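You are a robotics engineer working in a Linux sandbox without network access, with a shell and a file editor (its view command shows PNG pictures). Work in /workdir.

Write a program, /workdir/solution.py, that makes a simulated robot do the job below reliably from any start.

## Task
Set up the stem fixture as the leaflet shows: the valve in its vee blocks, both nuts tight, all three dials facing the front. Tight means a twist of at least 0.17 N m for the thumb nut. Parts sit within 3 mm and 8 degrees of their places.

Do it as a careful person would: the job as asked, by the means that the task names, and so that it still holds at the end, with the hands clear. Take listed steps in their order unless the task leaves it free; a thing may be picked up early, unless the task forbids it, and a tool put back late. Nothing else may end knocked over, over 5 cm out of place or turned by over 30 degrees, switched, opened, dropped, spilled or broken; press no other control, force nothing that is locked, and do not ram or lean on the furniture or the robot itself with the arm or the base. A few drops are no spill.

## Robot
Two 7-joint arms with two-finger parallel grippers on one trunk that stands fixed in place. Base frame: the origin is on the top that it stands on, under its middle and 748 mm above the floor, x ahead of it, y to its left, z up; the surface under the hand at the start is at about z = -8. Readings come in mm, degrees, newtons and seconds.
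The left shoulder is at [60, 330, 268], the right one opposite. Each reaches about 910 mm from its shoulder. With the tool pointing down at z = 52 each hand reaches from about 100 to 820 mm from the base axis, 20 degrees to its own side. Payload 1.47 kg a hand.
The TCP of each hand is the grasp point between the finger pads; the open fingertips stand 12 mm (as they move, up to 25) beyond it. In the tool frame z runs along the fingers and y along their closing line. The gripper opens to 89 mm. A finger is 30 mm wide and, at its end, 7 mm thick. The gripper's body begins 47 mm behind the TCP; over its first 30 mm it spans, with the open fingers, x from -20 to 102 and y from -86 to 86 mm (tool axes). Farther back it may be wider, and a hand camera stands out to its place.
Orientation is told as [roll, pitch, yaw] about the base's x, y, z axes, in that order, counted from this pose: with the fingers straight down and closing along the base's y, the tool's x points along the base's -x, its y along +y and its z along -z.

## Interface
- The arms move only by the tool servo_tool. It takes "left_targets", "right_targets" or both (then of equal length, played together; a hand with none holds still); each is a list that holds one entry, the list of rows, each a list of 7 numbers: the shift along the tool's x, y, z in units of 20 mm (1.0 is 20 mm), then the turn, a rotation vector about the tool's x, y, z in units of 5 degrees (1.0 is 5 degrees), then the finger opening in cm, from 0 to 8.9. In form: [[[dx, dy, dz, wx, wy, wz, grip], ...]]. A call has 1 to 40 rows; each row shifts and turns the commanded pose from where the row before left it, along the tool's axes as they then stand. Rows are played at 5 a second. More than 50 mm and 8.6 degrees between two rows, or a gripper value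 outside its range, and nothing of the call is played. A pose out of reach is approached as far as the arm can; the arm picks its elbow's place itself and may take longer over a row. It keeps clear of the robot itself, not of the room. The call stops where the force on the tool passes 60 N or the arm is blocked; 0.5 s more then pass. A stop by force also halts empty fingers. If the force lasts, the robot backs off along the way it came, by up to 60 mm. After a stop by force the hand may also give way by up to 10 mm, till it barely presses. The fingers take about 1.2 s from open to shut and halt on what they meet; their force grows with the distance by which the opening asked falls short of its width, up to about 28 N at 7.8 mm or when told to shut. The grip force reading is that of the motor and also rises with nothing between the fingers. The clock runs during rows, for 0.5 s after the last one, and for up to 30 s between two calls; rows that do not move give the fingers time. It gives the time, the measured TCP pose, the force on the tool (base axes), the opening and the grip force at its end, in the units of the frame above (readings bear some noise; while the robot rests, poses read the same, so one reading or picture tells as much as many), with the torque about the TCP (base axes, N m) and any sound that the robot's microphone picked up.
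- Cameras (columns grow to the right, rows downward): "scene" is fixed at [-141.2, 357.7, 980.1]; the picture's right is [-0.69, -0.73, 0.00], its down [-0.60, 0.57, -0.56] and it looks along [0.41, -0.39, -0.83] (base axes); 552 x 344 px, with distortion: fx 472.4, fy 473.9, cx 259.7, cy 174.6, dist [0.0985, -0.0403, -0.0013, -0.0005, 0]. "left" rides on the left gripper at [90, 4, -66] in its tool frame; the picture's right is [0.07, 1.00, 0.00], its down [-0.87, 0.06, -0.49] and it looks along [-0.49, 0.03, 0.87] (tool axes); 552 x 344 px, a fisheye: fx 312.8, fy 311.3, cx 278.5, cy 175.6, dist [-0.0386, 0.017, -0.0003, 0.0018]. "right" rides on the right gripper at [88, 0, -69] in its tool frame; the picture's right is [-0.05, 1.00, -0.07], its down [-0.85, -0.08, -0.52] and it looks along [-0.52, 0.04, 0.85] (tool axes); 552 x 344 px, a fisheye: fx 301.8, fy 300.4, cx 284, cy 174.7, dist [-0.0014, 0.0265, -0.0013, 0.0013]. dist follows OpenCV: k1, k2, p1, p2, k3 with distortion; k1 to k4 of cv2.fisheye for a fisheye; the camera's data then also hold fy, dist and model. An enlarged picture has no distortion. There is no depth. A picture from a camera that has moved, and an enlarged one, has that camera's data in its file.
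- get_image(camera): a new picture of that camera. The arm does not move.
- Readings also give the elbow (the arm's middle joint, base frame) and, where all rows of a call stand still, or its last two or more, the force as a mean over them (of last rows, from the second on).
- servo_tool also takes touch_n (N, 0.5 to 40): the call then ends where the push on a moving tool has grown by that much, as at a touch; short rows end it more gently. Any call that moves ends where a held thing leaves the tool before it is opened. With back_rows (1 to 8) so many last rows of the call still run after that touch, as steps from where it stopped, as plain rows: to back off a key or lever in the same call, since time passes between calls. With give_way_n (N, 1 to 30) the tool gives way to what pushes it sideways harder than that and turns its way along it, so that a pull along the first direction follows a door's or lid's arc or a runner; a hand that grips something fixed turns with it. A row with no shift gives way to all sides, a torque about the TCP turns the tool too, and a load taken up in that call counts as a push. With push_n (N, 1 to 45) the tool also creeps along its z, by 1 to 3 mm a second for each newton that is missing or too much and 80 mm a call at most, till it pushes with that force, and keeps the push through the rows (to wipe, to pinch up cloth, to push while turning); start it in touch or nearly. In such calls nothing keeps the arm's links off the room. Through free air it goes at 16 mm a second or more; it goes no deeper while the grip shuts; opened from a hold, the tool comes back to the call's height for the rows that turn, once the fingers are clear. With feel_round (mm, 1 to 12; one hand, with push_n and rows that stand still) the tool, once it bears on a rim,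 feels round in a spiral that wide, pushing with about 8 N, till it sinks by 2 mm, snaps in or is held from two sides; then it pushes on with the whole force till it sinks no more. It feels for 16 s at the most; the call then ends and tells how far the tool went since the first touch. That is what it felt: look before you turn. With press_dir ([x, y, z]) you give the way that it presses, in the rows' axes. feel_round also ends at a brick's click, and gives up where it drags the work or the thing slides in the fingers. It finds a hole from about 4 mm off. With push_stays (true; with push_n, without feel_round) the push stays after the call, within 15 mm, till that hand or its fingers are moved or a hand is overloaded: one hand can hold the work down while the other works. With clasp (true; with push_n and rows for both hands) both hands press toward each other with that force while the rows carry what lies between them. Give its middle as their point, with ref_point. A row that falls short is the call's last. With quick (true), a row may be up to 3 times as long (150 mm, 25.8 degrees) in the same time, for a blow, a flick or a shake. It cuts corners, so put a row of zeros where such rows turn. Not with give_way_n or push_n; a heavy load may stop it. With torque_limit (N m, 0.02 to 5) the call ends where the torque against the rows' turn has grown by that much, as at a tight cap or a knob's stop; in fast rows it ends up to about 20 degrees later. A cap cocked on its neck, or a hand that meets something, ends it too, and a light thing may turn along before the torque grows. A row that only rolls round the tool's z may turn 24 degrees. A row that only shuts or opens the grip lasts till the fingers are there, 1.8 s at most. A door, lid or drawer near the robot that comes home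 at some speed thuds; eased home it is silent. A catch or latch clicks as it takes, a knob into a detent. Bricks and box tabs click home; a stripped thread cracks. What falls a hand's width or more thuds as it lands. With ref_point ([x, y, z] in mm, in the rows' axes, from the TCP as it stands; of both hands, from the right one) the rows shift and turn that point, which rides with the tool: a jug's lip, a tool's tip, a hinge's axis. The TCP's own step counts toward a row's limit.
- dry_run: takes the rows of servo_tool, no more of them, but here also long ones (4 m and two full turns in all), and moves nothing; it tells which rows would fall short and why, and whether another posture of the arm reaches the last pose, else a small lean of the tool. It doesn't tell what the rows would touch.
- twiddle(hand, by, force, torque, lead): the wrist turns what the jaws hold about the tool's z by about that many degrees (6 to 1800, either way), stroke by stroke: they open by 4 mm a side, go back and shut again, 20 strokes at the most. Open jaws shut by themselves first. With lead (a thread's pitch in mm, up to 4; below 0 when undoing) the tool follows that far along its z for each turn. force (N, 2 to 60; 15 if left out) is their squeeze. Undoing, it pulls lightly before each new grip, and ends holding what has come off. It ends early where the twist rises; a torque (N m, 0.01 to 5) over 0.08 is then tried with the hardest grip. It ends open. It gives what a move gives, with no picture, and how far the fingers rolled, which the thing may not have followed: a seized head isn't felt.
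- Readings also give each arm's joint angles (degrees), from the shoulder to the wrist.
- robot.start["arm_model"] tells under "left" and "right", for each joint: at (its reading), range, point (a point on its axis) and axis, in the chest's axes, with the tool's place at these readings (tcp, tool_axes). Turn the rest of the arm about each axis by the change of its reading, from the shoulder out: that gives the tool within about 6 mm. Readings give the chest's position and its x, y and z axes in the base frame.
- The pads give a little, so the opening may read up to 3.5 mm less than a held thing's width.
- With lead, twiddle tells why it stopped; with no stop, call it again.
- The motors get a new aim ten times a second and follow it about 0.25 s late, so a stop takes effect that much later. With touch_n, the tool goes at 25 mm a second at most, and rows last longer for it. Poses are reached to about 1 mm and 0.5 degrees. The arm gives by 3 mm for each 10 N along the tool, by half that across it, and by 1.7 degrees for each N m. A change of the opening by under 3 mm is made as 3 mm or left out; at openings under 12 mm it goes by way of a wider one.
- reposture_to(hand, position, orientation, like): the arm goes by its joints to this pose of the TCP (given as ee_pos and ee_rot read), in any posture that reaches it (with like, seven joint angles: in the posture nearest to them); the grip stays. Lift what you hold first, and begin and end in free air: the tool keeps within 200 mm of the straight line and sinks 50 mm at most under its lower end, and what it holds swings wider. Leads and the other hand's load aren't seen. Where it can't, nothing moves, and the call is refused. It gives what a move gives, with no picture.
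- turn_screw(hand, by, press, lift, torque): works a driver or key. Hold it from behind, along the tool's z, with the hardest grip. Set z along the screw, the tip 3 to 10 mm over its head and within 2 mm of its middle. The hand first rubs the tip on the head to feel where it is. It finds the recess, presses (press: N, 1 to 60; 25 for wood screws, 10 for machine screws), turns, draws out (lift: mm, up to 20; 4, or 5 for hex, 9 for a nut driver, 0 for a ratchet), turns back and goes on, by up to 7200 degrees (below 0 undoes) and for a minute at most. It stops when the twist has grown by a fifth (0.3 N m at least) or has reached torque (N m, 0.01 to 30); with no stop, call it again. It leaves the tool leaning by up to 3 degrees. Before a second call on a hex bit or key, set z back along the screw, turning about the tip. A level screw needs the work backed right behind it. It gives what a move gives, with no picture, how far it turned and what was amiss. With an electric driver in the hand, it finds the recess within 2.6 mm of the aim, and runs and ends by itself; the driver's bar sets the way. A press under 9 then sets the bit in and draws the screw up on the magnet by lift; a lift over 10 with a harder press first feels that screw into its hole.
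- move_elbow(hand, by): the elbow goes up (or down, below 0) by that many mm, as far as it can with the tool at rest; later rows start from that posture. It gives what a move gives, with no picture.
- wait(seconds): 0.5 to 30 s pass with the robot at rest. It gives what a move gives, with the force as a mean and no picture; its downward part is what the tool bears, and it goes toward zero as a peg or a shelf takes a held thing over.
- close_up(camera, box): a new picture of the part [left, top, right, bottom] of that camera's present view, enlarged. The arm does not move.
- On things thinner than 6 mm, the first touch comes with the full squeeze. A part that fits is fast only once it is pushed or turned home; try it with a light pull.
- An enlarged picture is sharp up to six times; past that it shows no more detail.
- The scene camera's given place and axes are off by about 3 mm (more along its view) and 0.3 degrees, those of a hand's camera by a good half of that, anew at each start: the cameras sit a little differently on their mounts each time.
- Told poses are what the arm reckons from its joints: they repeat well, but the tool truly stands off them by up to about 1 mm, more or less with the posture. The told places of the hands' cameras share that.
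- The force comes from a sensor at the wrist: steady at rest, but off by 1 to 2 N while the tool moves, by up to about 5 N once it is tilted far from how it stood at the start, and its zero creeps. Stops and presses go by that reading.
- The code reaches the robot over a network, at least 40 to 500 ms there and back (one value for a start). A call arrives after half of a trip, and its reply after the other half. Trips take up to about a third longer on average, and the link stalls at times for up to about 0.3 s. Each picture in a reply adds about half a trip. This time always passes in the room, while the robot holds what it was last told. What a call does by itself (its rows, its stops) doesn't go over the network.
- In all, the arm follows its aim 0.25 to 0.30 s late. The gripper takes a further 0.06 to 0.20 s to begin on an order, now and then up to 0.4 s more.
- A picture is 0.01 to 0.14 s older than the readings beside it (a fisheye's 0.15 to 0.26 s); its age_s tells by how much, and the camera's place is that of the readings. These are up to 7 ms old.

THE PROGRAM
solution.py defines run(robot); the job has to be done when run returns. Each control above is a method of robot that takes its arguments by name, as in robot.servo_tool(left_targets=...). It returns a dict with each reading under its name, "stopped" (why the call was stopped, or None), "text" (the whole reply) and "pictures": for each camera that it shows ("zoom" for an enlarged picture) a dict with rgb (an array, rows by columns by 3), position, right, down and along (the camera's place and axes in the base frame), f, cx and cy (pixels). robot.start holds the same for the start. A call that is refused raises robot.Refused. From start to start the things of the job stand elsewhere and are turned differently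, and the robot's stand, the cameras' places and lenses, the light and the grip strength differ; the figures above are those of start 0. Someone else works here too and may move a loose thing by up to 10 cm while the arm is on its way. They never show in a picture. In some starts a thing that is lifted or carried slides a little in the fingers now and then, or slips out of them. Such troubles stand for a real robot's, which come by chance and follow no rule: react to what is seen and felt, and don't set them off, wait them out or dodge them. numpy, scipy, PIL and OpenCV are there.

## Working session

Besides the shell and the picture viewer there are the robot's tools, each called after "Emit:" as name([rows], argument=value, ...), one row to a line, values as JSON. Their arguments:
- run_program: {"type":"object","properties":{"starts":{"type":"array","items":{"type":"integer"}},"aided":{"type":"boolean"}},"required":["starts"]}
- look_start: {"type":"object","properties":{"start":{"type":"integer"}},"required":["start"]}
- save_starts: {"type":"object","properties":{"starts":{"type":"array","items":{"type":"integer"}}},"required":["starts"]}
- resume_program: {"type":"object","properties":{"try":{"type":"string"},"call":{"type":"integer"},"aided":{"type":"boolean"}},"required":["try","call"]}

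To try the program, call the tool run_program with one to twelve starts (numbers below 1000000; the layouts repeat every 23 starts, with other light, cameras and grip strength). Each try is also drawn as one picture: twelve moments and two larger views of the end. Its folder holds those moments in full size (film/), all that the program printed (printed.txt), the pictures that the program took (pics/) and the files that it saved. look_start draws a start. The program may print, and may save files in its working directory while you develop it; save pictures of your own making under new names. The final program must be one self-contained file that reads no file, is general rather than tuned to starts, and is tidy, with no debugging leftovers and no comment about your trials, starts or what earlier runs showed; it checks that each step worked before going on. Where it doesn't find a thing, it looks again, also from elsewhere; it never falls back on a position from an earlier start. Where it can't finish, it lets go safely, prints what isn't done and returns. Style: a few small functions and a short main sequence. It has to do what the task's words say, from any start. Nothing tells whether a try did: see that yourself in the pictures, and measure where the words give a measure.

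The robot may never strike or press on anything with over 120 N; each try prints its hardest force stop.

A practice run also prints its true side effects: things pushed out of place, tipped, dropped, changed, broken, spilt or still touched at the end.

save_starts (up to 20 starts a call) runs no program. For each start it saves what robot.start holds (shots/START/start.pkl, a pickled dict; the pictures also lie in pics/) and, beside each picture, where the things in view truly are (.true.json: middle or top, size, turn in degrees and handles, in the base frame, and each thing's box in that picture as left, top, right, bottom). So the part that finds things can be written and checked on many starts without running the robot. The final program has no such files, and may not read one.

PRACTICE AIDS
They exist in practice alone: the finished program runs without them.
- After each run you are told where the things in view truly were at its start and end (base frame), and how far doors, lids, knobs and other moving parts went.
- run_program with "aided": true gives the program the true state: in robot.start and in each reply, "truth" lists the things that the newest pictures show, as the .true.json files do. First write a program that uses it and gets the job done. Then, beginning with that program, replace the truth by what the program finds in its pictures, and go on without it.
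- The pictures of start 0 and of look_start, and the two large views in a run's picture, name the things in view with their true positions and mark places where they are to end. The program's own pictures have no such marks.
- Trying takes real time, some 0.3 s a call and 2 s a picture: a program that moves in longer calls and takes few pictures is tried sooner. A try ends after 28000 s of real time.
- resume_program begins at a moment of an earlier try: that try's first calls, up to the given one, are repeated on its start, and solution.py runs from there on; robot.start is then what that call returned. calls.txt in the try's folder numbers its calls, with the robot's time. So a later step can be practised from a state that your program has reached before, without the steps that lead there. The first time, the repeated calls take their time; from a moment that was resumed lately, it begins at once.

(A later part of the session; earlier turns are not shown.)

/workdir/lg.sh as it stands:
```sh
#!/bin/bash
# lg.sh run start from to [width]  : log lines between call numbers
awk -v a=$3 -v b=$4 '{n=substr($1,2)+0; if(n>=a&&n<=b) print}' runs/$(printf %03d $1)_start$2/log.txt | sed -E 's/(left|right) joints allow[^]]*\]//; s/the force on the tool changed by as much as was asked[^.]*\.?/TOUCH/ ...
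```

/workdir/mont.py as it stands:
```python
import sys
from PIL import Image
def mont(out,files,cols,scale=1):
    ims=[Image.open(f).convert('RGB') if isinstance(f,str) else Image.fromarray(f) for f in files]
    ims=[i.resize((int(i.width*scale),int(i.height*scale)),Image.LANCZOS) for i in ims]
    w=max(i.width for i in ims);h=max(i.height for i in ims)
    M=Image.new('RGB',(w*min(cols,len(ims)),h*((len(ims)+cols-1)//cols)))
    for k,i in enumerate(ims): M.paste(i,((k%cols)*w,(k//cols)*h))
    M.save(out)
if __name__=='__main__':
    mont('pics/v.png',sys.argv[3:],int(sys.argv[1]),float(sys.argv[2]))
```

```bash
cd /workdir && ./lg.sh 21 34 462 480 250 | grep -E 'refine|pic|check_seat' | head -30; ./lg.sh 21 34 480 810 200 | grep -vE 'refine|plan_move| err | pic |track|move_elbow|\. [lr] [0-9]+ \[[^T@]*$' | head -90
```

```text
[464] pic 82 left [474.7 -29.9 90.2] 38 f 1176
[464] refine seat 0.24 shift [-0.2 -0.1 -0. ] turn [1.3 0.4 0.8]
[471] pic 83 left [474.7 -29.9 90.2] 38 f 1586
[471] refine seat 0.21 shift [-0.3 -0. -0.5] turn [0.8 0. -0.5]
[479] pic 84 left [474.7 -29.9 90.2] 38 f 1566
[479] refine seat 0.22 shift [-0.2 0.1 -0.6] turn [1.5 -0.3 0.1]
[479] refine seat 0.21 shift [-0.6 0.2 -0.6] turn [2.7 3.3 -0.2]
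[479] refine seat 0.23 shift [0. -0. -0.5] turn [2.5 2.4 1.3]
[479] refine seat 0.10 shift [-0.8 0.5 -1.5] turn [1.6 3.1 -0.2]
[479] refine seat 0.09 shift [1. 0.1 1.5] turn [1.8 4.3 0.3]
[479] refine seat 0.08 shift [-0.1 1.1 -0.9] turn [1.5 -2.4 -0.5]
[479] refine seat 0.04 shift [-0. 0.2 0.6] turn [1.4 2. 0.2]
[479] refine seat 0.04 shift [-1. -0.8 1.1] turn [-1.7 -1.4 -0.7]
[479] refine seat 0.04 shift [0.5 -0.2 -0.5] turn [-0.2 1.5 0.6]
[479] refine seat 0.03 shift [-0.6 -0.1 -1.8] turn [-0.1 3.1 -0.6]
[479] refine seat 0.03 shift [-0. -0.1 -0.3] turn [0.1 -3. 0.8]
[479] refine seat 0.02 shift [0.8 0.5 0.4] turn [-0.2 0.6 -0.2]
[479] refine seat 0.02 shift [-0.3 -0.7 -0.4] turn [-0.4 -0.2 -0.1]
[479] refine seat 0.02 shift [0.1 -0.2 0.9] turn [0.1 -0.1 -0. ]
[479] refine seat 0.02 shift [0.5 0.4 -0.4] turn [0.3 -0.1 0.3]
[479] refine seat 0.02 shift [1. -1.2 0.2] turn [-0.3 -0.1 0.1]
[522] small nut False [0.36 (481.5 2.8 27.3|x13 z99/-173)]
[522] small pillar False [0.33 (484.8 -3.7 25.4|x9 z86/12)]
[522] note_small [v91 [469.9 -11.4 15. ] 0.50] -> 0.36 cpu 1.6
[526] note_small [v92 [469.9 -11.4 15. ] 0.42] -> 0.15 cpu 1.6
[531] note_small [v94 [627. -6.1 15. ] 0.50] -> 0.26 cpu 1.9
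[532] note_small [v95 [798.4 75.5 15. ] 0.50] -> 0.03 cpu 1.6
[533] note_small [v96 [876.7 84.2 15. ] 0.50] -> 0.07 cpu 1.8
[534] note_small [v97 [849.7 83.4 15. ] 0.50] -> 0 cpu 1.7
[535] note_small [v98 [596.9 -28.9 15. ] 0.50] -> 0.27 cpu 1.8
[536] note_small [v99 [659.4 -28.3 15. ] 0.50] -> 0.28 cpu 1.7
[545] note_small [v102 [515.7 -7.4 15. ] 0.50] -> 0.17 cpu 2.0
[565] note_small [v106 [868.6 84.9 15. ] 0.50] -> 0.07 cpu 1.8
[566] note_small [v107 [824.2 80.9 15. ] 0.50] -> 0.09 cpu 1.8
[567] note_small [v108 [903.7 83.5 15. ] 0.50] -> 0.09 cpu 1.8
[568] note_small [v109 [955.7 80.7 15. ] 0.50] -> 0 cpu 1.6
[569] note_small [v110 [938.8 81.6 15. ] 0.50] -> 0 cpu 1.6
[598] note_small [v115 [544.7 1.1 15. ] 0.50] -> 0.24 cpu 2.0
[599] small nut False [0.31 (511.7 -16.2 28.6|x8 z83/3)]
[599] note_small [v116 [509.3 1.1 15. ] 0.50] -> 0.31 cpu 1.8
[603] note_small [v117 [509.3 1.1 15. ] 0.42] -> 0.15 cpu 1.6
[607] MISHAP no camera can be brought to look there
[608] dry right hand would fall short: row 22, 23, 24, 25, 26, 27 (row 22: the arm would meet the other arm; short by 27.0 mm and 3.0 degrees; no clear posture reaches the last pose from here)
[609] dry right hand would fall short: row 22, 23, 24, 25, 26, 27, 28 (row 22: the arm would meet the other arm; short by 12.0 mm and 1.0 degrees; no clear posture reaches the last pose from here)
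[617] . l 5 [23.1 181.7 457.3] [-12 -2 144] F [1. -1.3 -0.5] w 87.6 the left forearm leant on something, up to 41 N hardest press of base, trunk or arm so far: 40 N @2 the arm was blocked (forearm on 
[617] MISHAP @2 the arm was blocked (forearm on something outside); the commanded pose is now the measured one
[633] dry left hand would fall short: row 20, 21, 22, 23, 24 (row 20: the arm would meet the other arm; short by 39.0 mm and 2.0 degrees; no clear posture reaches the last pose from here)
[648] note_small [v123 [471. -11.7 15. ] 0.50] -> 0.25 cpu 1.8
[654] small nut True [0.61 (218.6 -47.5 4.3|x-1 z0/62)]
[654] small nut False [0.38 (216.7 -51.3 8.7|x44 z59/63)]
[654] confirm [nut(218.6 -47.5 4.4|x-1 z0/66) [v124]] -> None
[657] . r 12 {'touch_n': 4} [218.7 -46.8 27. ] [0 0 -120] F [1.2 1. 0.3] w 31.9 hardest press of base, trunk or arm so far: 47 N
[663] in_hand [[0.89 nut(474.1 -29.3 117.1|x-19 z0/48) right 23.27 (218.6 -47.5 26.9|x60 z180/-115) (474.7 -29.9 112.7|x41 z180/130)] v125 (-0.5 0.2 22.7|x60 z180/-135)] -> (-0.5 -0.3 22.7|x60 z180/-1
[663] drift [-0. 0.1 -0. ] 0.03
[665] . r 13 {'touch_n': 3.5} [475.3 -30. 126.7] [0 0 -139] F [1. 0.8 1.1] w 24.1 hardest press of base, trunk or arm so far: 47 N @8 TOUCH
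[666] . r 24 {'push_n': 7, 'press_dir': [-0.01, 0.01, 1.0]} [476.2 -28.5 126.6] [0 0 -139] F [-0.2 1.3 8. ] w 24.1 hardest press of base, trunk or arm so far: 47 N
[667] . r 24 {'push_n': 7, 'press_dir': [-0.01, 0.0, 1.0]} [476.1 -28.9 126.6] [0 0 -139] F [0.7 1.9 5.8] w 24.1 hardest press of base, trunk or arm so far: 47 N
[668] . r 3 {'push_n': 10, 'feel_round': 3, 'press_dir': [-0.01, 0.0, 1.0]} [475.8 -25.3 126.5] [0 0 -140] F [-2. -0.6 9. ] w 24.1 the right tool went since the first touch: [-0.3, 3.6, -0.1] hardest 
[669] . r 24 {'push_n': 7, 'press_dir': [-0.01, 0.0, 1.0]} [476.3 -25.4 126.5] [0 0 -139] F [0.7 0.6 7.3] w 24.1 hardest press of base, trunk or arm so far: 47 N
[669] work_home [[0.89 nut(474.1 -29.3 117.1|x-19 z0/48) right 23.27 (218.6 -47.5 26.9|x60 z180/-115) (474.7 -29.9 112.7|x41 z180/130)] (-0.5 -0.3 22.7|x60 z180/-106) (475.3 -29.8 113.0|x41 z180/147)]
[672] in_hand [[0.89 nut(474.3 -26.1 111.8|x-19 z0/28) right 23.27 (218.6 -47.5 26.9|x60 z180/-115) (474.7 -29.9 112.7|x41 z180/130)] v126 (-0.5 -0.3 22.7|x60 z180/-106)] -> (-0.4 -0.2 22.5|x60 z180/-
[672] drift [-0. -0. 0.] 0.05
[674] . r 11 {'touch_n': 3.5} [475.6 -30.2 126.4] [0 0 -139] F [1.2 0.9 0.9] w 24.1 hardest press of base, trunk or arm so far: 47 N @6 TOUCH
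[675] . r 24 {'push_n': 7, 'press_dir': [0.0, 0.0, 1.0]} [476.4 -29. 126.6] [0 1 -139] F [1.2 0.8 7.5] w 24.1 hardest press of base, trunk or arm so far: 47 N
[676] . r 24 {'push_n': 7, 'press_dir': [-0.01, -0.0, 1.0]} [476.6 -28.8 126.5] [0 0 -139] F [1.8 1. 5.9] w 24.1 hardest press of base, trunk or arm so far: 47 N
[677] . r 3 {'push_n': 10, 'feel_round': 3, 'press_dir': [-0.01, 0.0, 1.0]} [476.6 -25.5 126.4] [0 0 -140] F [-2. -0.2 9.4] w 24.1 the right tool went since the first touch: [0.0, 3.5, 0.0] hardest pr
[678] . r 24 {'push_n': 7, 'press_dir': [-0.01, 0.01, 1.0]} [476.9 -25.8 126.3] [0 1 -139] F [0.4 1.1 5.9] w 24.1 hardest press of base, trunk or arm so far: 47 N
[678] work_home [[0.89 nut(474.3 -26.1 111.8|x-19 z0/28) right 23.27 (218.6 -47.5 26.9|x60 z180/-115) (474.7 -29.9 112.7|x41 z180/130)] (-0.4 -0.2 22.5|x60 z180/-9) (475.1 -29.9 112.7|x41 z180/50)] ->
[681] in_hand [[0.89 nut(475.7 -26.8 111.5|x-19 z0/27) right 23.27 (218.6 -47.5 26.9|x60 z180/-115) (474.7 -29.9 112.7|x41 z180/130)] v127 (-0.4 -0.2 22.5|x60 z180/-9)] -> (-0.3 -0.3 22.5|x60 z179/12)
[681] drift [0.2 0. -0. ] -0.01
[683] . r 11 {'touch_n': 3.5} [475.5 -29.3 126.2] [0 1 -139] F [0.7 0.7 1. ] w 24.1 hardest press of base, trunk or arm so far: 47 N @6 TOUCH
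[684] . r 24 {'push_n': 7, 'press_dir': [-0.01, 0.0, 1.0]} [477. -28. 126.3] [0 1 -139] F [1.2 1.3 6.2] w 24.1 hardest press of base, trunk or arm so far: 47 N
[685] . r 24 {'push_n': 7, 'press_dir': [-0.02, -0.0, 1.0]} [476.9 -28. 126.3] [0 1 -139] F [0.7 1.1 6.4] w 24.1 hardest press of base, trunk or arm so far: 47 N
[686] . r 3 {'push_n': 10, 'feel_round': 3, 'press_dir': [-0.02, 0.0, 1.0]} [473.8 -28.3 126.1] [0 1 -140] F [1.6 -2.1 9.5] w 24.1 the right tool went since the first touch: [-3.0, -0.4, -0.1] hardest
[687] . r 24 {'push_n': 7, 'press_dir': [-0.02, -0.0, 1.0]} [472. -27.2 126.2] [0 1 -139] F [1.1 0.4 6.3] w 24.1 hardest press of base, trunk or arm so far: 47 N
[687] work_home [[0.89 nut(475.7 -26.8 111.5|x-19 z0/27) right 23.27 (218.6 -47.5 26.9|x60 z180/-115) (474.7 -29.9 112.7|x41 z180/130)] (-0.3 -0.3 22.5|x60 z179/12) (475.2 -29.9 112.7|x41 z179/29)] ->
[688] MISHAP the nut does not go home
[692] . r 15 {'touch_n': 3} [218.1 -48. 26.9] [0 0 -120] F [1.3 0.8 1.3] w 24.1 hardest press of base, trunk or arm so far: 47 N @15 TOUCH
[700] small nut True [0.61 (217.8 -47.7 4.1|x-1 z0/128)]
[700] small nut False [0.34 (219.4 -50.8 7.3|x119 z42/117)]
[700] note_small [v129 [219.6 -45.8 15. ] 0.50] -> 0.61 cpu 1.7
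[705] note_small [v131 [923.7 -71.6 15. ] 0.50] -> 0 cpu 1.2
[722] note_small [v136 [505.9 -0.1 15. ] 0.50] -> 0.27 cpu 2.0
[723] note_small [v137 [515.7 -18.3 15. ] 0.50] -> 0.07 cpu 2.2
[724] note_small [v138 [470.5 -11.8 15. ] 0.50] -> 0.23 cpu 1.6
[789] . l 5 [12.6 185.4 448.7] [-13 0 146] F [1.2 -1.8 -0.7] w 87.6 the left forearm leant on something, up to 65 N hardest press of base, trunk or arm so far: 52 N @2 the arm was blocked; the command
[789] MISHAP @2 the arm was blocked; the commanded pose is now the measured one
[794] . l 5 [217.3 128.7 388.5] [6 3 143] F [1.4 -1.6 -0.8] w 87.6 the left forearm leant on something, up to 52 N hardest press of base, trunk or arm so far: 52 N @5 the arm was blocked (forearm on s
[794] MISHAP @5 the arm was blocked (forearm on something outside); the commanded pose is now the measured one
[802] note_small [v150 [903.4 83.7 15. ] 0.50] -> 0.13 cpu 1.7
[803] note_small [v151 [884.6 84.5 15. ] 0.50] -> 0.15 cpu 2.1
[804] note_small [v152 [852.5 84.5 15. ] 0.50] -> 0.12 cpu 1.7
[805] note_small [v153 [936.6 82.9 15. ] 0.50] -> 0.17 cpu 1.7
[805] MISHAP no camera can be brought to look there
```

```bash
cd /workdir && cat dv.py; cat src/c_vision.py
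```

```text
# dv.py run start size radius n,n,cCALL... : views with the believed pose (taken from the next view's state) of the thing nearest the aim
exec(open('/workdir/dev/util.py').read())
ms=metas(rundir(sys.argv[1],sys.argv[2])); ims=[]; size=int(sys.argv[3])
for n in sys.argv[5].split(','):
    m=ms[int(n)] if n[0]!='c' else at_call(ms,int(n[1:])); v=load(m); nx=ms[min(m['n']+1,len(ms)-1)]
    th=min([t for t in things_of(nx)+things_of(m) if t.name in COUNTS],key=lambda t:round(norm(t.middle-m['point'])/15))
    ims.append(overlay(v.crop(m['point'],float(sys.argv[4]),size),[(th.shape,th.pose)] if norm(th.middle-m['point'])<25 and not os.environ.get('NO') else [],gain=(110,143,115),text=str(m['n'])))
    print(m['n'],[(t['name'][-5:],t['centre'],t['tilt'],t['yaw']) for t in sorted(m['truth'] or [],key=lambda t:norm(t['centre']-m['point']))[:1]])
mont('pics/v.png',ims,min(len(ims),1400//size),1)
# ---------------------------------------------------------------- pictures

FAINT_EDGE = .02


class View:
    """A picture without distortion, its camera's pose, and the things that may hide others in it.

    The picture's fourth channel is 0 where nothing can be seen, 2 where all is accounted for, and else 1.
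    """

    def __init__(self, image, pose, focal, centre, screens=(), side=None):
        self.image, self.pose, self.focal, self.centre = image, pose, focal, np.array(centre)
        self.screens, self.side = list(screens), side
        self.eye = pose[:3, 3]

    def project(self, points):
        local = (points - self.eye) @ self.pose[:3, :3]
        return self.centre + self.focal * local[..., :2] / np.maximum(local[..., 2:], 1)

    def ray(self, pixel):
        return unit(self.pose[:3, :3] @ np.r_[(pixel - self.centre) / self.focal, 1])

    def at_height(self, pixel, height):
        ray = self.ray(pixel)
        return self.eye + ray * (height - self.eye[2]) / min(ray[2], -.05)

    def shows(self, points, border=3):
        pixels = self.project(points)
        shown = ((pixels > border) & (pixels < np.array(self.image.shape[1::-1]) - 1 - border)).all(1)
        shown &= sample(self.image, pixels)[:, 3] > .99
        for screen in self.screens:
            shown &= ~hidden(screen, points, self.eye)
        return shown

    def crop(self, point, radius, size, level=False):
        """The picture of a ball, size pixels across, if the camera were aimed at it or (level) straight down."""
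        pose = moved_to(swing(self.pose[:3, 2], -Z if level else point - self.eye) @ self.pose, self.eye)
        local = apply(inv(pose), point)
        focal, centre = size / 2 * local[2] / radius, (size - 1) / 2 - size / 2 * local[:2] / radius
        old, new = (np.array([[f, 0, c[0]], [0, f, c[1]], [0, 0, 1]])
                    for f, c in ((self.focal, self.centre), (focal, centre)))
        warp = new @ pose[:3, :3].T @ self.pose[:3, :3] @ inv(old)
        smooth = cv2.GaussianBlur(self.image, (0, 0), max(.3, .45 * self.focal / focal))
        return View(cv2.warpPerspective(smooth, warp, (size, size)), pose, focal, centre, self.screens, self.side)

    def without(self, things, margin):
        """This view with the things, or just the edges of those that others can lie on, marked as accounted for."""
        flat = [t for t in things if t.name in (*SUPPORTS, 'foot')]
        solids = [apply(t.pose, solid) for t in things if t not in flat and t.name != 'wall' for solid in t.shape.solids]
        known, image = covered(self, solids, self.image.shape[:2], margin), self.image.copy()
        for thing in flat:
            _, pixels, normals, lengths = drawing(thing.shape, thing.pose, self)
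            along, per_mm = normals[:, ::-1] * [.5, -.5] * lengths[:, None], self.focal / norm(thing.middle - self.eye)
            strokes = list(np.int32(np.stack([pixels - along, pixels + along], 1)))
            cv2.polylines(known, strokes, False, 1, int(2 * margin * per_mm) + 1)
        image[..., 3] *= 1 + known
        return View(image, self.pose, self.focal, self.centre, self.screens, self.side)

    def halved(self):
        return View(cv2.pyrDown(self.image), self.pose, self.focal / 2, self.centre / 2, self.screens, self.side)

    @cached_property
    def slopes(self):
        """Edge strength as a vector at twice the angle of the edge's normal."""
        logs = cv2.GaussianBlur(np.log(self.image[..., :3] + .15), (0, 0), .6)
        dx, dy = (cv2.Scharr(logs, -1, *d) / 32 for d in ((1, 0), (0, 1)))
        field = np.dstack([(dx * dx - dy * dy).mean(2), 2 * (dx * dy).mean(2)])
        field *= cv2.dilate(abs(self.image[..., 3] - 1), np.ones((5, 5)))[..., None] < .02
        return field / np.sqrt(norm(field, axis=2, keepdims=True) + 1e-12)


def sample(image, pixels):
    flat = np.float32(pixels).reshape(len(pixels), -1, 2) if len(pixels) else np.zeros((1, 1, 2), np.float32)
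    values = cv2.remap(image, flat, None, cv2.INTER_LINEAR)
    return values[:len(pixels)].reshape(pixels.shape[:-1] + image.shape[2:])


def covered(view, solids, size, margin):
    """The pixels that convex solids cover, widened by a margin in mm."""
    mask = np.zeros(size, np.uint8)
    for corners in solids:
        outline = cv2.convexHull(np.clip(view.project(corners), -3e4, 3e4).astype(np.int32))
        cv2.fillConvexPoly(mask, outline, 1)
        cv2.polylines(mask, [outline], True, 1, int(2 * margin * view.focal / norm(corners.mean(0) - view.eye)) + 1)
    return mask


def drawing(shape, pose, view):
    """Where a shape's edges fall in a view: (own points, pixels, unit normals, lengths in pixels)."""
    points, tangents = shape.outline(apply(inv(pose), view.eye))
    shown = view.shows(apply(pose, points))
    points, tangents = points[shown], tangents[shown]
    pixels = view.project(apply(pose, points))
    along = view.project(apply(pose, points + tangents)) - pixels
    return points, pixels, unit(along)[:, ::-1] * [1, -1], norm(along, axis=1)


def doubled(normals):
    return np.c_[normals[:, 0] ** 2 - normals[:, 1] ** 2, 2 * normals.prod(1)]


def nearest_edges(view, pixels, normals, reach):
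    """For each drawn point: the offset along its normal to a like edge in the picture, and its clearness."""
    steps = np.arange(-reach - 1, reach + 2.)
    slopes = sample(view.slopes, pixels[:, None] + steps[:, None] * normals[:, None])
    strength = np.maximum(np.einsum('nkd,nd->nk', slopes, doubled(normals)), 0)
    before, here, after = strength[:, :-2], strength[:, 1:-1], strength[:, 2:]
    clear = here ** 2 / (here ** 2 + FAINT_EDGE ** 2) * (here / (norm(slopes[:, 1:-1], axis=2) + 1e-9)) ** 3
    clear *= (here >= before) & (here >= after)
    offsets = steps[1:-1] + np.clip((after - before) / (4 * here - 2 * before - 2 * after + 1e-9), -.5, .5)
    best = np.arange(len(pixels)), (clear * here ** .25 * np.exp(-(offsets / reach) ** 2)).argmax(1)
    return offsets[best], clear[best]


def adjust(shape, pose_in, spreads, views, reaches):
    """Finds the numbers x (about 0, with these spreads) that lay the edges of pose_in(x, view) on the views."""
    x, spreads = np.zeros(len(spreads)), np.array(spreads, float)
    for reach in reaches:
        rows, gaps, weights = [], [], []
        for view in views:
            points, pixels, normals, lengths = drawing(shape, pose_in(x * spreads, view), view)
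            offsets, clear = nearest_edges(view, pixels, normals, reach)
            varied = [view.project(apply(pose_in((x + d) * spreads, view), points)) for d in .01 * np.eye(len(x))]
            rows.append(((varied - pixels) * normals).sum(2).T / .01)
            gaps.append(offsets)
            weights.append(clear * np.minimum(lengths, 4) / (2 * reach ** 2))
        rows, gaps, weights, step = np.vstack(rows), np.hstack(gaps), np.hstack(weights), 0 * x
        for softness in (1, .5, .3, .3):
            weighted = rows.T * weights / (1 + ((gaps - rows @ step) / (softness * reach)) ** 2) ** 2
            step = np.linalg.solve(weighted @ rows + np.eye(len(x)), weighted @ gaps - x)
        x = x + step
    return x * spreads
```

```bash
cd /workdir && python3 dv.py 21 34 400 30 82,83,84 && cp pics/v.png pics/a.png && NO=1 python3 dv.py 21 34 400 30 82,83,84 && python3 -c "
import cv2,numpy as np
cv2.imwrite('pics/v.png',np.vstack([cv2.imread('pics/a.png'),cv2.imread('pics/v.png')]))"; cat src/d_find.py
```

```text
82 [('b nut', [475.0, -30.0, 90.0], 180, -144.0)]
83 [('b nut', [475.0, -30.0, 90.0], 180, -144.0)]
84 [('b nut', [475.0, -30.0, 90.0], 180, -144.0)]
82 [('b nut', [475.0, -30.0, 90.0], 180, -144.0)]
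83 [('b nut', [475.0, -30.0, 90.0], 180, -144.0)]
84 [('b nut', [475.0, -30.0, 90.0], 180, -144.0)]
# ---------------------------------------------------------------- finding things in a picture

# Each tone: the least and the most by which it is redder, bluer and lighter than the table (as logarithms),
# and the change of hue over which the likeness fades.
TONES = {
    'table': ((-.04, -.04, -1), (.04, .04, .3), .08), 'paper': ((.1, .04, -.2), (.35, .25, .9), .08),
    'iron': ((.07, .06, -1.1), (.3, .3, .05), .1), 'steel': ((.06, .04, -.9), (.35, .28, 1.2), .18),
    'dark': ((-.08, -.08, -3), (.3, .28, -.7), .2), 'blue': ((-1.2, .33, -1.7), (-.08, 1.1, .6), .2),
    'red': ((.8, -.6, -1.4), (2.2, .7, .4), .25), 'green': ((-1.5, -.9, -1), (-.3, 0, .5), .2),
    'face': ((.08, -.06, .2), (.35, .25, 1), .1), 'case': ((.03, 0, -3), (.3, .28, -.25), .2),
    'brass': ((.12, -1.8, -1.4), (.7, -.42, .7), .25), 'wood': ((.3, -.45, -.9), (.85, 0, .5), .13),
}
ON_LEVEL, LYING, FREE = (8, 8, .3, .01, .01, 8), (8, 8, 4, .01, .01, 8), (8, 8, 8, 10, 10, 10)


def ramp(value, zero, one):
    return np.clip((value - zero) / (one - zero), 0, 1)


def tone_likeness(colours, tones=TONES):
    """How well colours, given as multiples of the table's colour, suit each of the tones."""
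    traits = np.log(colours[..., :3] + .04) @ np.float32([[1, 0, 1 / 3], [-1, -1, 1 / 3], [0, 1, 1 / 3]])
    gaps = [norm((traits - np.clip(traits, low, high)) / [fade, fade, .4], axis=-1)
            for low, high, fade in map(TONES.get, tones)]
    return np.float32(1 - np.stack(gaps, -1).clip(0, 1)) * colours[..., 3:].clip(0, 1)


def surface_tones(shape, pose, view):
    """Pixels on the surface that a view sees of a shape, their tones' numbers and their weights.

    Bright metal that mirrors the table counts for little.
    """
    eye = apply(inv(pose), view.eye)
    points, normals, solids = np.split(shape.patches, [3, 6], 1)
    solids, sight = solids[:, 0].astype(int), unit(eye - points)
    facing = (sight * normals).sum(1)
    mirrors_table = (2 * facing[:, None] * normals - sight) @ pose[2, :3] < 0
    weights = facing * np.where(mirrors_table & np.isin(shape.tones, ('steel', 'brass'))[solids], .15, 1)
    seen = np.flatnonzero(facing > .2)
    seen = seen[~shape.hides(points[seen], eye) & view.shows(apply(pose, points[seen]))]
    tones = np.array([list(TONES).index(tone) for tone in shape.tones])[solids[seen]]
    return view.project(apply(pose, points[seen])), tones, weights[seen] / (weights[seen].sum() + 1)


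def match(shape, pose, views, known=False):
    """From 0 to 1: how well the views agree with a shape at this pose; colour counts less for a known thing."""
    agreeing, expected, shown = 0, 15, max(view.shows(apply(pose, shape.patches[::3, :3])).mean() for view in views)
    for view in views:
        spots, tones, weights = surface_tones(shape, pose, view)
        likeness = tone_likeness(sample(view.image, spots))[np.arange(len(tones)), tones] @ weights
        _, pixels, normals, lengths = drawing(shape, pose, view)
        offsets, clear = nearest_edges(view, pixels, normals, 2)
        agreeing += (clear * np.exp(-(offsets / 1.5) ** 2)) @ lengths * min(1, .15 + .5 * known + 1.2 * likeness)
        expected += lengths.sum()
    return agreeing / expected * ramp(shown, .1, .55)


def framed(views, shape, pose, size=180):
    """The views cut down to a shape, no finer than they are sharp."""
    middle, radius = apply(pose, shape.middle), 1.2 * shape.radius + 4
    return [v.crop(middle, radius, int(min(size, 2.6 * radius * v.focal / norm(middle - v.eye)))) for v in views]


def slide(shape, poses, view, slack):
    """Slides each pose across a view by up to slack; gives (score, pose) at its best place, the best first."""
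    cell = max(.7, shape.radius / 30)
    steps = int(slack / cell) + 1
    size = 2 * (int(1.5 * shape.radius / cell) + steps + 3)
    view = view.crop(apply(poses[0], shape.middle), size * cell / 2, size, level=True)
    view.screens = []
    strength = norm(view.slopes, axis=2, keepdims=True)
    directions = np.exp(2j * np.pi * np.arange(12) / 12)
    alike = np.maximum(unit(view.slopes) @ np.float32([directions.real, directions.imag]), 0)
    edges = cv2.dilate(alike ** 2 * strength ** 2 / (strength ** 2 + 4 * FAINT_EDGE ** 2), np.ones((3, 3)))
    maps = np.ascontiguousarray(np.dstack([cv2.blur(edges, (3, 3)), tone_likeness(view.image)]).transpose(2, 1, 0))
    windows = sliding_window_view(maps, (2 * steps + 1,) * 2, axis=(1, 2))
    found = []
    for pose in poses:
        _, pixels, normals, lengths = drawing(shape, pose, view)
        spots, tones, weights = surface_tones(shape, pose, view)
        layers = np.r_[np.round(bearing(normals) / 15).astype(int) % 12, tones + 12]
        u, v = np.clip(np.round(np.vstack([pixels, spots])).astype(int) - steps, 0, windows.shape[1] - 1).T
        scores = np.tensordot(np.float32(np.r_[lengths / (lengths.sum() + 20), .6 * weights]), windows[layers, u, v], 1)
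        middle = apply(pose, shape.middle)
        pixel = view.project(middle) + np.unravel_index(scores.argmax(), scores.shape) - steps
        found.append((scores.max() / 1.6, shift(*(view.at_height(pixel, middle[2]) - middle)) @ pose))
    return sorted(found, key=lambda pair: -pair[0])


def refine(shape, pose, views, spreads, axes=SAME, known=False):
    """Fits a pose to the views, within spreads along and about the given axes; gives (match, pose)."""
    for size, reaches in ((90, (4, 3, 2)), (200 if shape.radius < 40 else 330, (4, 3, 2, 2))):
        pivot, cuts = moved_to(axes, apply(pose, shape.middle)), framed(views, shape, pose, size)
        local = inv(pivot) @ pose
        pose = pivot @ nudge(adjust(shape, lambda x, _: pivot @ nudge(x) @ local, spreads, cuts, reaches)) @ local
    return match(shape, pose, cuts, known), pose


def track(shape, pose, views, spreads, slack, known=False):
    """Finds a thing again that may be off its pose by about slack; gives (match, pose)."""
    heights = (0, -5, 5) if spreads == FREE and len(views) > 1 else (0,)
    starts = [pose] + [start for _, start in slide(shape, [shift(0, 0, z) @ pose for z in heights], views[-1], slack)]
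    return best_of(refine(shape, start, views, spreads, known=known) for start in starts)


def laid(shape, orientation, point):
    """The pose of a shape that has this orientation and rests on a level face at a point."""
    corners, middle = apply(orientation, shape.corners), apply(orientation, shape.middle)
    return shift(*(point - [middle[0], middle[1], corners[:, 2].min()])) @ orientation


def peaks(image, spacing, least):
    """Pixels of an image's local maxima, the highest first."""
    v, u = np.nonzero((image >= cv2.dilate(image, np.ones((spacing, spacing)))) & (image > least))
    return np.c_[u, v][np.argsort(-image[v, u])].astype(float)


def tone_spots(shape, view, floor):
    """The spots of the table over which the tone of a shape's first solid gathers."""
    spread = np.sqrt(shape.hulls[0].area) / 8 * view.focal / (view.eye[2] - floor)
    near, far = (cv2.GaussianBlur(tone_likeness(view.image, shape.tones[:1]), (0, 0), k * spread) for k in (1, 3))
    return [view.at_height(pixel, floor + 10) - 10 * Z for pixel in peaks(near - far, int(5 * spread) + 3, .17)[:4]]


def busy_spots(view, floor):
    """The points, well inside a view, about which edges that no shadow explains run in many directions."""
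    per_mm, image = view.focal / (view.eye[2] - floor), view.image.copy()
    image[..., :3] = cv2.GaussianBlur(image[..., :3], (0, 0), 1)
    slopes = View(image, view.pose, view.focal, view.centre).slopes
    foreign = cv2.dilate(1 - tone_likeness(image, ['table', 'wood', 'iron']).max(2), np.ones((5, 5)))
    weight = (ramp(norm(slopes, axis=2), .012, .04) * ramp(foreign, .1, .5))[..., None]
    field = cv2.GaussianBlur(np.dstack([unit(slopes) * weight, weight]), (0, 0), 6 * per_mm)
    pixels = peaks(field[..., 2] - norm(field[..., :2], axis=2), int(20 * per_mm), .05)
    points = [view.at_height(pixel, floor + 18) for pixel in pixels]
    return [point for point in points if view.shows(point + ring(12, 0)).mean() > .7 and in_open(view, [point])[0]]


def in_open(view, points):
    """Whether points lie well away from a view's border and from the fingers."""
    seen = np.pad(np.uint8(view.image[1:-1, 1:-1, 3] > 0), 1)
    room = sample(cv2.distanceTransform(seen, cv2.DIST_L2, 3), view.project(np.array(points)))
    return room * norm(points - view.eye, axis=1) / view.focal > 35


def find_large(shape, points, views, turns=spins(60), slack=70, spreads=LYING):
    """The best (match, pose) of a large thing that lies near one of the points."""
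    found = []
    for point, view in product(points, views):
        if view.shows(np.array([point]))[0]:
            found += slide(shape, [laid(shape, orientation, point) for orientation in turns], view, slack)[:3]
    found.sort(key=lambda pair: -pair[0])
    return best_of(refine(shape, pose, views, spreads) for _, pose in found[:6])


def find_small(name, shape, point, view, handy):
    """The best (match, pose) of a small part that lies near a point."""
    near = view.crop(point + 10 * Z, 28, 40).image
    if name != 'dial' and tone_likeness(near, shape.tones[:1]).mean() < .025:
        return 0, None
    poses = [laid(shape, orientation, point) for orientation in resting_turns(name, handy)]
    found = slide(shape, [moved_to(pose, np.r_[point[:2], pose[2, 3]]) for pose in poses], view,
                  max(22, .9 * shape.radius))
    return best_of(refine(shape, pose, [view], freedom(name, pose)) for score, pose in found[:4] if score > .25)


def freedom(name, pose):
    """How far a part's pose may be from a guess: a part that stands on a face can only shift and spin."""
    return ON_LEVEL if abs(pose[2, 2]) > .9999 and name != 'dial' else FREE


def paper_edge(frames, views):
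    """The (strength, length, pose) of the line along which the table most clearly gives way to paper.

    It is looked for along the x and ahead on the y of each frame.
    """
    xs, ys, found = np.arange(-420., 421, 5), np.arange(130., 331, 4), []
    maps = [np.dstack([tone_likeness(view.image, ['paper', 'table']), view.image[..., 3]]) for view in views]
    for frame in frames:
        points = apply(frame, box(xs, ys, [0])).reshape(len(xs), -1, 3)
        paper, table, seen = np.moveaxis([sample(m, view.project(points)) for m, view in zip(maps, views)], 3, 0)
        votes = (paper[..., 3:] * table[..., 1:-2] * table[..., :-3]).sum(0) / seen[..., 3:].sum(0).clip(1)
        total = np.cumsum(votes - .25, 0)
        gain = total - np.minimum.accumulate(total)
        right, row = np.unravel_index(gain.argmax(), gain.shape)
        ends = xs[[total[:right + 1, row].argmin(), right]] + 2.5
        found.append((gain.max(), np.ptp(ends), frame @ shift(ends.mean(), ys[row + 2], 0)))
    return best_of(found)


def best_of(found):
    return max(found, key=lambda entry: entry[0], default=(0, None))
```

View /workdir/pics/v.png

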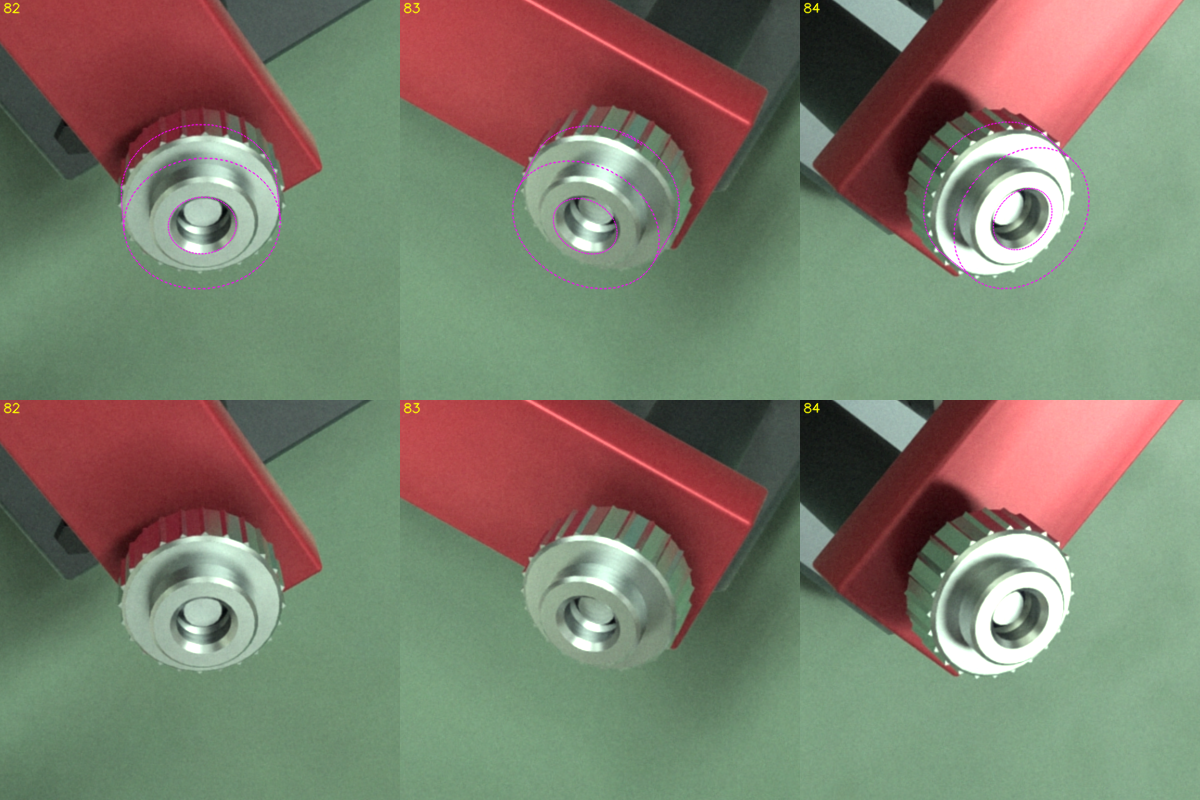

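```bash
cd /workdir && python3 dv.py 21 34 340 24 77,79,80,81 && cp pics/v.png pics/a.png && NO=1 python3 dv.py 21 34 340 24 77,79,80,81 >/dev/null && python3 -c "
import cv2,numpy as np
cv2.imwrite('pics/v.png',np.vstack([cv2.imread('pics/a.png'),cv2.imread('pics/v.png')]))"; cat src/g_survey.py; cat dev/util.py
```

```text
77 [('b nut', [293.0, 41.0, 4.0], 0, -145.0)]
79 []
80 []
81 [('b nut', [473.0, -28.0, 116.0], 180, -146.0)]
# ---------------------------------------------------------------- getting to know the bench

SURE, GOOD, LIKELY, DOUBTFUL = .62, .5, .42, .3


def find_plate(bench):
    """Looks down with both hands, from farther forward if need be; gives the pictures that show the plate."""
    shape, relief = shape_of('plate', 1.02), Relief(bench.things, 200)
    for ahead, lean in ((380, 16), (480, 24), (320, 5)):
        views = []
        for hand in sorted(bench.hands, key=lambda h: h.outward * h.pose[1, 3]):
            lookout = shift(ahead, 210 * hand.outward, 420) @ turn(90 * hand.outward * Z) @ DOWN @ turn(lean * Y)
            bench.travel(hand, lookout, relief)
        for hand in bench.hands:
            views.append(bench.picture(hand, apply(hand.pose, [-60, 0, 400]), 400))
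        score, pose = find_large(shape, [p for view in views for p in tone_spots(shape, view, bench.floor)], views)
        if score > .3:
            bench.things.append(Thing('plate', shape, pose, True))
            return views
    raise Mishap('the plate is not to be seen')


def find_leaflet(bench, views):
    """Notes the leaflet beside the plate, and the wall behind it, as things to keep clear of."""
    frames = np.vstack([bench.plate.pose @ side @ turn(-24 * Z) @ spins(65, 48.75) for side in spins(2)])
    _, length, pose = paper_edge(frames, views)
    if length < 120:
        raise Mishap('the leaflet is not to be seen')
    leaflet = Thing('large leaflet', shape_of('leaflet', max(1.3, 2.4 - length / 400)), pose, True)
    bench.things += [leaflet, Thing('wall', shape_of('wall', 1.), pose, True)]
    bench.share_room()
    for x in (-200, 200):
        with suppress(Mishap):
            views = views + [bench.look(apply(pose, [x, 0, 0]), 240, 480, unit(Z - .4 * pose[:3, 1]))]
    _, length, leaflet.pose = paper_edge(frames, views)
    leaflet.name, leaflet.shape = 'leaflet', shape_of('leaflet', max(length, 800 - length) / 400)
    bench.named('wall')[0].pose = leaflet.pose
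    bench.share_room()


def pictures_round_plate(bench, hand):
    """Pictures from low over the plate, with the hand turned another way for each."""
    bench.make_room(hand)
    relief, views = bench.relief(), []
    for x, roll in ((-80, 90), (80, 90), (0, 0), (0, -90)):
        spot = apply(bench.plate.pose, [x, 0, PLATE_TOP])
        heading = bearing(spot - hand.shoulder) - roll * hand.outward + 180
        if bench.travel(hand, shift(*spot + 115 * Z) @ turn(heading * Z) @ DOWN, relief):
            views.append(bench.picture(hand, spot + 25 * hand.pose[:3, 0], 115))
    return views


def fit_plate(pose, scale, views, hands, reaches):
    """Fits the plate's pose and size and each camera's error together; gives (match, pose, scale, errors)."""
    shape, sides = shape_of('plate', scale), [hand.side for hand in hands]

    def pose_in(x, view):
        error, offset = np.split(x[5:].reshape(2, 9)[sides.index(view.side)], [6])
        placed = shift(*offset) @ pose @ nudge([*x[:3], 0, 0, x[3]]) @ np.diag([1 + x[4]] * 3 + [1])
        return view.pose @ inv(nudge(error)) @ inv(view.pose) @ placed

    x = adjust(shape, pose_in, [6, 6, 6, 2, .03] + 2 * [1.5, 1.5, 2, .15, .15, .15, .7, .7, .01], views, reaches)
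    score = np.mean([match(shape, pose_in(x, view), [view]) for view in views])
    return score, pose @ nudge([*x[:3], 0, 0, x[3]]), round(scale * (1 + x[4]), 3), x[5:].reshape(2, 9)


def measure_plate(bench):
    """Settles which side is the plate's front, the size of the kit, the table's height and the cameras' errors."""
    views = [view for hand in bench.hands for view in pictures_round_plate(bench, hand)]
    if not views:
        raise Mishap('the plate is out of reach')
    coarse = [view.halved() for view in views]
    _, pose, scale, _ = best_of(fit_plate(bench.plate.pose, scale, coarse, bench.hands, (8, 6, 4, 3, 2, 2))
                                for scale in (.98, 1.02, 1.06))
    _, pose, bench.scale, errors = best_of(fit_plate(pose @ spin, scale, views, bench.hands, (8, 6, 4, 3, 2, 2))
                                           for spin in spins(2))
    bench.plate.pose, bench.plate.shape, bench.floor = pose, shape_of('plate', bench.scale), pose[2, 3]
    for hand, error in zip(bench.hands, errors):
        hand.mount_error = nudge(error)


def touch_plate(bench):
    """Feels the plate's height with each hand, and shifts the camera's place to agree with it."""
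    spots = bench.plate.pose @ np.array([shift(x, y, PLATE_TOP * bench.scale) for x, y, _ in
                                         box([0, -20, 20, -60, 60, -90, 90], [0, -32, 32], [0])])
    poses, gaps = np.vstack([spot @ spins(4) @ DOWN @ shift(0, 0, -fingertip(0)) for spot in spots]), []
    for hand in sorted(bench.hands, key=lambda h: h.parked):
        relief = bench.relief()
        pose = poses[(relief.crowding(shift(0, 0, 5) @ poses, hand.skin(0, 0)) + hand.strain(poses)).argmin()]
        bench.make_room(hand)
        if bench.travel(hand, shift(0, 0, 100) @ pose, relief):
            hand.grip(0)
            if hand.move(shift(0, 0, 7) @ pose, touch_n=6) and not hand.rise(-14, 1, touch_n=3):
                hand.settle()
                gaps.append(hand.pose[2, 3] - pose[2, 3])
                hand.mount_error = inv(hand.mount) @ shift(0, 0, -gaps[-1]) @ hand.mount @ hand.mount_error
            hand.rise(100)
    lift = np.mean(gaps or [0])
    bench.floor += lift
    for thing in bench.named(*SUPPORTS, *COUNTS):
        thing.pose = shift(0, 0, lift) @ thing.pose


def level_at(bench, point):
    """The spot on the table, tray or plate that lies under a point."""
    tops = [apply(thing.pose, thing.shape.solids[0])[:, 2].max() for thing in bench.named(*SUPPORTS)
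            if (abs(apply(inv(thing.pose), point)[:2]) < thing.shape.solids[0].max(0)[:2]).all()]
    return np.r_[point[:2], max(tops, default=bench.floor)]


def find_tray(bench, views):
    shape = shape_of('tray', bench.scale)
    points = [point for view in views for point in tone_spots(shape, view, bench.floor)]
    for point in points + list(apply(bench.plate.pose, box([320, -320], [20], [0]))):
        with suppress(Mishap):
            view = bench.look(point, 240, 450)
            score, pose = find_large(shape, tone_spots(shape, view, bench.floor), [view], spreads=ON_LEVEL)
            if score > .35:
                bench.things.append(Thing('tray', shape, pose, True))
                return


def note_long(bench, hand, view):
    """Adds the bridge and the valve to the known things, if they are new and the view shows them."""
    for name, turns, slack in (('bridge', spins(45, 180), 105), ('valve', spins(60) @ ON_SIDE, 20)):
        shape = shape_of(name, bench.scale)
        for point in tone_spots(shape, view, bench.floor):
            if bench.lacks(name) and in_open(view, [point])[0] and view.shows(np.array([point]))[0]:
                score, pose = find_large(shape, [level_at(bench, point)], [view], turns, slack, freedom(name, turns[0]))
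                if score > .25:
                    close = bench.picture(hand, pose[:3, 3], shape.radius + 30)
                    score, pose = track(shape, pose, [close], freedom(name, pose), 25)
                if score > LIKELY and score - bench.doubt(name, pose) > LIKELY - .08:
                    bench.things.append(Thing(name, shape, pose))


def note_small(bench, view, point, least):
    """Adds the small part that a view shows at a point, if it matches well enough; gives the match.

    A dial's many edges are seldom matched by chance. Among like matches, a usual way to lie is preferred.
    """
    found, view = [(0, 0, None, None)], view.without(bench.things, 1)
    for handy, name in product((True, False), SMALL):
        if best_of(found)[0] < SURE or (handy and name != 'dial'):
            score, pose = find_small(name, shape_of(name, bench.scale), level_at(bench, point), view, handy)
            if score:
                score = score * (1.25 if name == 'dial' else 1) - bench.doubt(name, pose)
                found.append((score - .07 * (not handy), score, pose, name))
    _, score, pose, name = best_of(found)
    if score > least:
        shape, sight = shape_of(name, bench.scale), pose[:3, 3] - view.eye
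        gap = apply(pose, shape.corners)[:, 2].min() - level_at(bench, pose[:3, 3])[2]
        bench.things.append(Thing(name, shape, shift(*-gap * sight / sight[2]) @ pose))
    return score


def inspect(bench, point, tried):
    """Looks at the bench about a point, enlarges all that is not known, and goes up to what stays doubtful."""
    hand = bench.aim(point, 430)
    view, doubtful = bench.picture(hand, point, 240), []
    note_long(bench, hand, view)
    for _ in range(16):
        spots = [spot for spot in busy_spots(view.without(bench.things, 3), bench.floor)
                 if in_work_area(bench, spot, 100) and all(norm(spot - old) > 14 for old in tried)]
        if not spots:
            break
        tried.append(spots[0])
        if DOUBTFUL < note_small(bench, bench.picture(hand, spots[0], 72), spots[0], GOOD) <= GOOD:
            doubtful.append(spots[0])
    for spot in doubtful:
        with suppress(Mishap):
            note_small(bench, bench.look(spot, 72, 250), spot, LIKELY)
    return view


def in_work_area(bench, points, margin):
    return (abs(apply(inv(bench.plate.pose), points)[..., :2]) < [520 + margin, 260 + margin]).all(-1) & (points[..., 0] > 0)


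def search(bench, names, near):
    """Looks over the bench, beginning near a point, till all things of these names are known."""
    for margin in (0, 100):
        spots = box(range(20, 1000, 40), range(-900, 901, 40), [bench.floor])
        spots = spots[in_work_area(bench, spots, margin)]
        for thing in bench.named('robot', 'leaflet', 'wall'):
            spots = spots[thing.shape.outside(apply(inv(thing.pose), spots + 20 * Z)) > 0]
        point, tried = near, []
        while len(spots) and any(map(bench.lacks, names)):
            with suppress(Mishap):
                view = inspect(bench, point, tried)
                spots = spots[~(view.shows(spots) & in_open(view, spots))]
            spots = spots[norm(spots - point, axis=1) > 70]
            if len(spots):
                worth = (norm(spots - spots[:, None], axis=2) < 190) @ np.exp(-norm(spots - point, axis=1) / 500)
                point = spots[worth.argmax()]


def find_again(bench, name):
    """Looks for what has just been lost, and from new places for a part of that name if none is at hand."""
    while bench.lost:
        part = bench.lost.pop()
        search(bench, [part.name], level_at(bench, part.middle))
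    if not bench.loose(name):
        search(bench, [name], level_at(bench, bench.plate.middle + bench.random.uniform(-120, 120, 3)))


import glob,pickle,sys,numpy as np
np.set_printoptions(precision=2,suppress=True,linewidth=200)
sys.path.insert(0,'/workdir')
from mont import mont
for _f in sorted(glob.glob('/workdir/src/*.py')): exec(compile(open(_f).read(),_f,'exec'))
def raw_view(s,e=None):
    T=np.eye(4);T[:3]=np.c_[s['right'],s['down'],s['along'],s['position']]
    T[:3,:3]=Rotation.from_matrix(T[:3,:3]).as_matrix()
    if e is not None: T=T@nudge(e)
    return View(np.dstack([s['rgb']/140,np.ones(s['rgb'].shape[:2])]).astype(np.float32),T,s['f'],(s['cx'],s['cy']),side=s.get('cam'))
def overlay(view,items=(),k=1,gain=(140,140,140),text=None):
    im=np.clip(view.image[...,:3]*gain,0,255).astype(np.uint8); im=cv2.resize(im,None,fx=k,fy=k,interpolation=cv2.INTER_CUBIC)
    for sh,T in items:
        _,px,n,l=drawing(sh,T,view); t=n[:,::-1]*[1,-1]*l[:,None]*.22
        for a,b in zip(px-t,px+t): cv2.line(im,tuple(np.int32(((a+.5)*k-.5)*16)),tuple(np.int32(((b+.5)*k-.5)*16)),(255,0,255),1,cv2.LINE_AA,4)
    if text: cv2.putText(im,text,(3,12),0,.42,(255,255,0),1,cv2.LINE_AA)
    return im
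import os,time
def rundir(r,st): return f'/workdir/runs/{int(r):03d}_start{st}'
def metas(d):
    out=[];f=open(d+'/views.pkl','rb')
    while True:
        try: out.append(pickle.load(f))
        except EOFError: break
    fs=sorted(glob.glob(d+'/pics/*_zoom.png'),key=lambda s:int(os.path.basename(s).split('_')[0]))
    if len(fs)==len(out)+1: fs=fs[1:]
    for m,fn in zip(out,fs): m['file']=fn
    return out
BODY=robot_body([(60,330,268),(60,-330,268)])
def load(m):
    rgb=cv2.imread(m['file'])[...,::-1]; mask=cv2.imdecode(m['mask'],0)
    v=View(np.dstack([rgb/m['colour'],mask]).astype(np.float32),m['pose'],m['focal'],m['centre'],[BODY],m['side']); v.n=m['n']; v.m=m
    return v
def P(T):
    if T is None: return None
    return '(%.1f %.1f %.1f|x%.0f z%.0f/%.0f)' % (*T[:3, 3], bearing(T[:3, 0]), angle(T[:3, 2], Z), bearing(T[:3, 2]))
NAMES={'vee block':'vee block','end stop':'end stop','spacer pillar':'pillar','gauge bridge':'bridge','setting valve':'valve','gauge bush':'bush','dial gauge':'dial','thumb nut':'nut'}
def truth_of(ms):
    out={}
    for m in ms:
        for t in m['truth'] or []: out[(t['name'],tuple(t['centre']))]=dict(t,name=NAMES[t['name']])
    return list(out.values())
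def things_of(m):
    return [BODY]+[Thing(n,shape_of(n,1.06 if n=='leaflet' else 1. if n in ('wall','foot') else m['scale']),T,f) for n,T,f in m['things'] if n!='robot']
def compare(things,tr,lim=3):
    o=[];used=set()
    for t in tr:
        c=np.array(t['centre']);cand=[x for x in things if x.name==t['name']]
        ctr=lambda x: x.middle
        x=min(cand,key=lambda x:norm(ctr(x)-c),default=None)
        if x is None or norm(ctr(x)-c)>25: o.append(f"MISS {t['name']}{c}t{t['tilt']:.0f}"); continue
        used.add(x); d=ctr(x)-c; dt=angle(x.pose[:3,2],Z)-t['tilt']
        if norm(d)>lim or (abs(dt)>6 and x.name!='valve'): o.append(f"{x.name}{c} d{d.round(1)} t{t['tilt']:.0f}{dt:+.0f}")
    return o+[f"EXTRA {x.name}{P(x.pose)}" for x in things if x.name in COUNTS and x not in used]
class FakeRobot:
    Refused=KeyError
    def __init__(s): s.start=pickle.load(open('/workdir/shots/0/start.pkl','rb'))
def bench_of(m):
    b=Bench(FakeRobot()); b.things=things_of(m); b.floor,b.scale=m['floor'],m['scale']; b.named('wall') and b.share_room(); return b
def at_call(ms,c): return [m for m in ms if m['call']<=c][-1]
```

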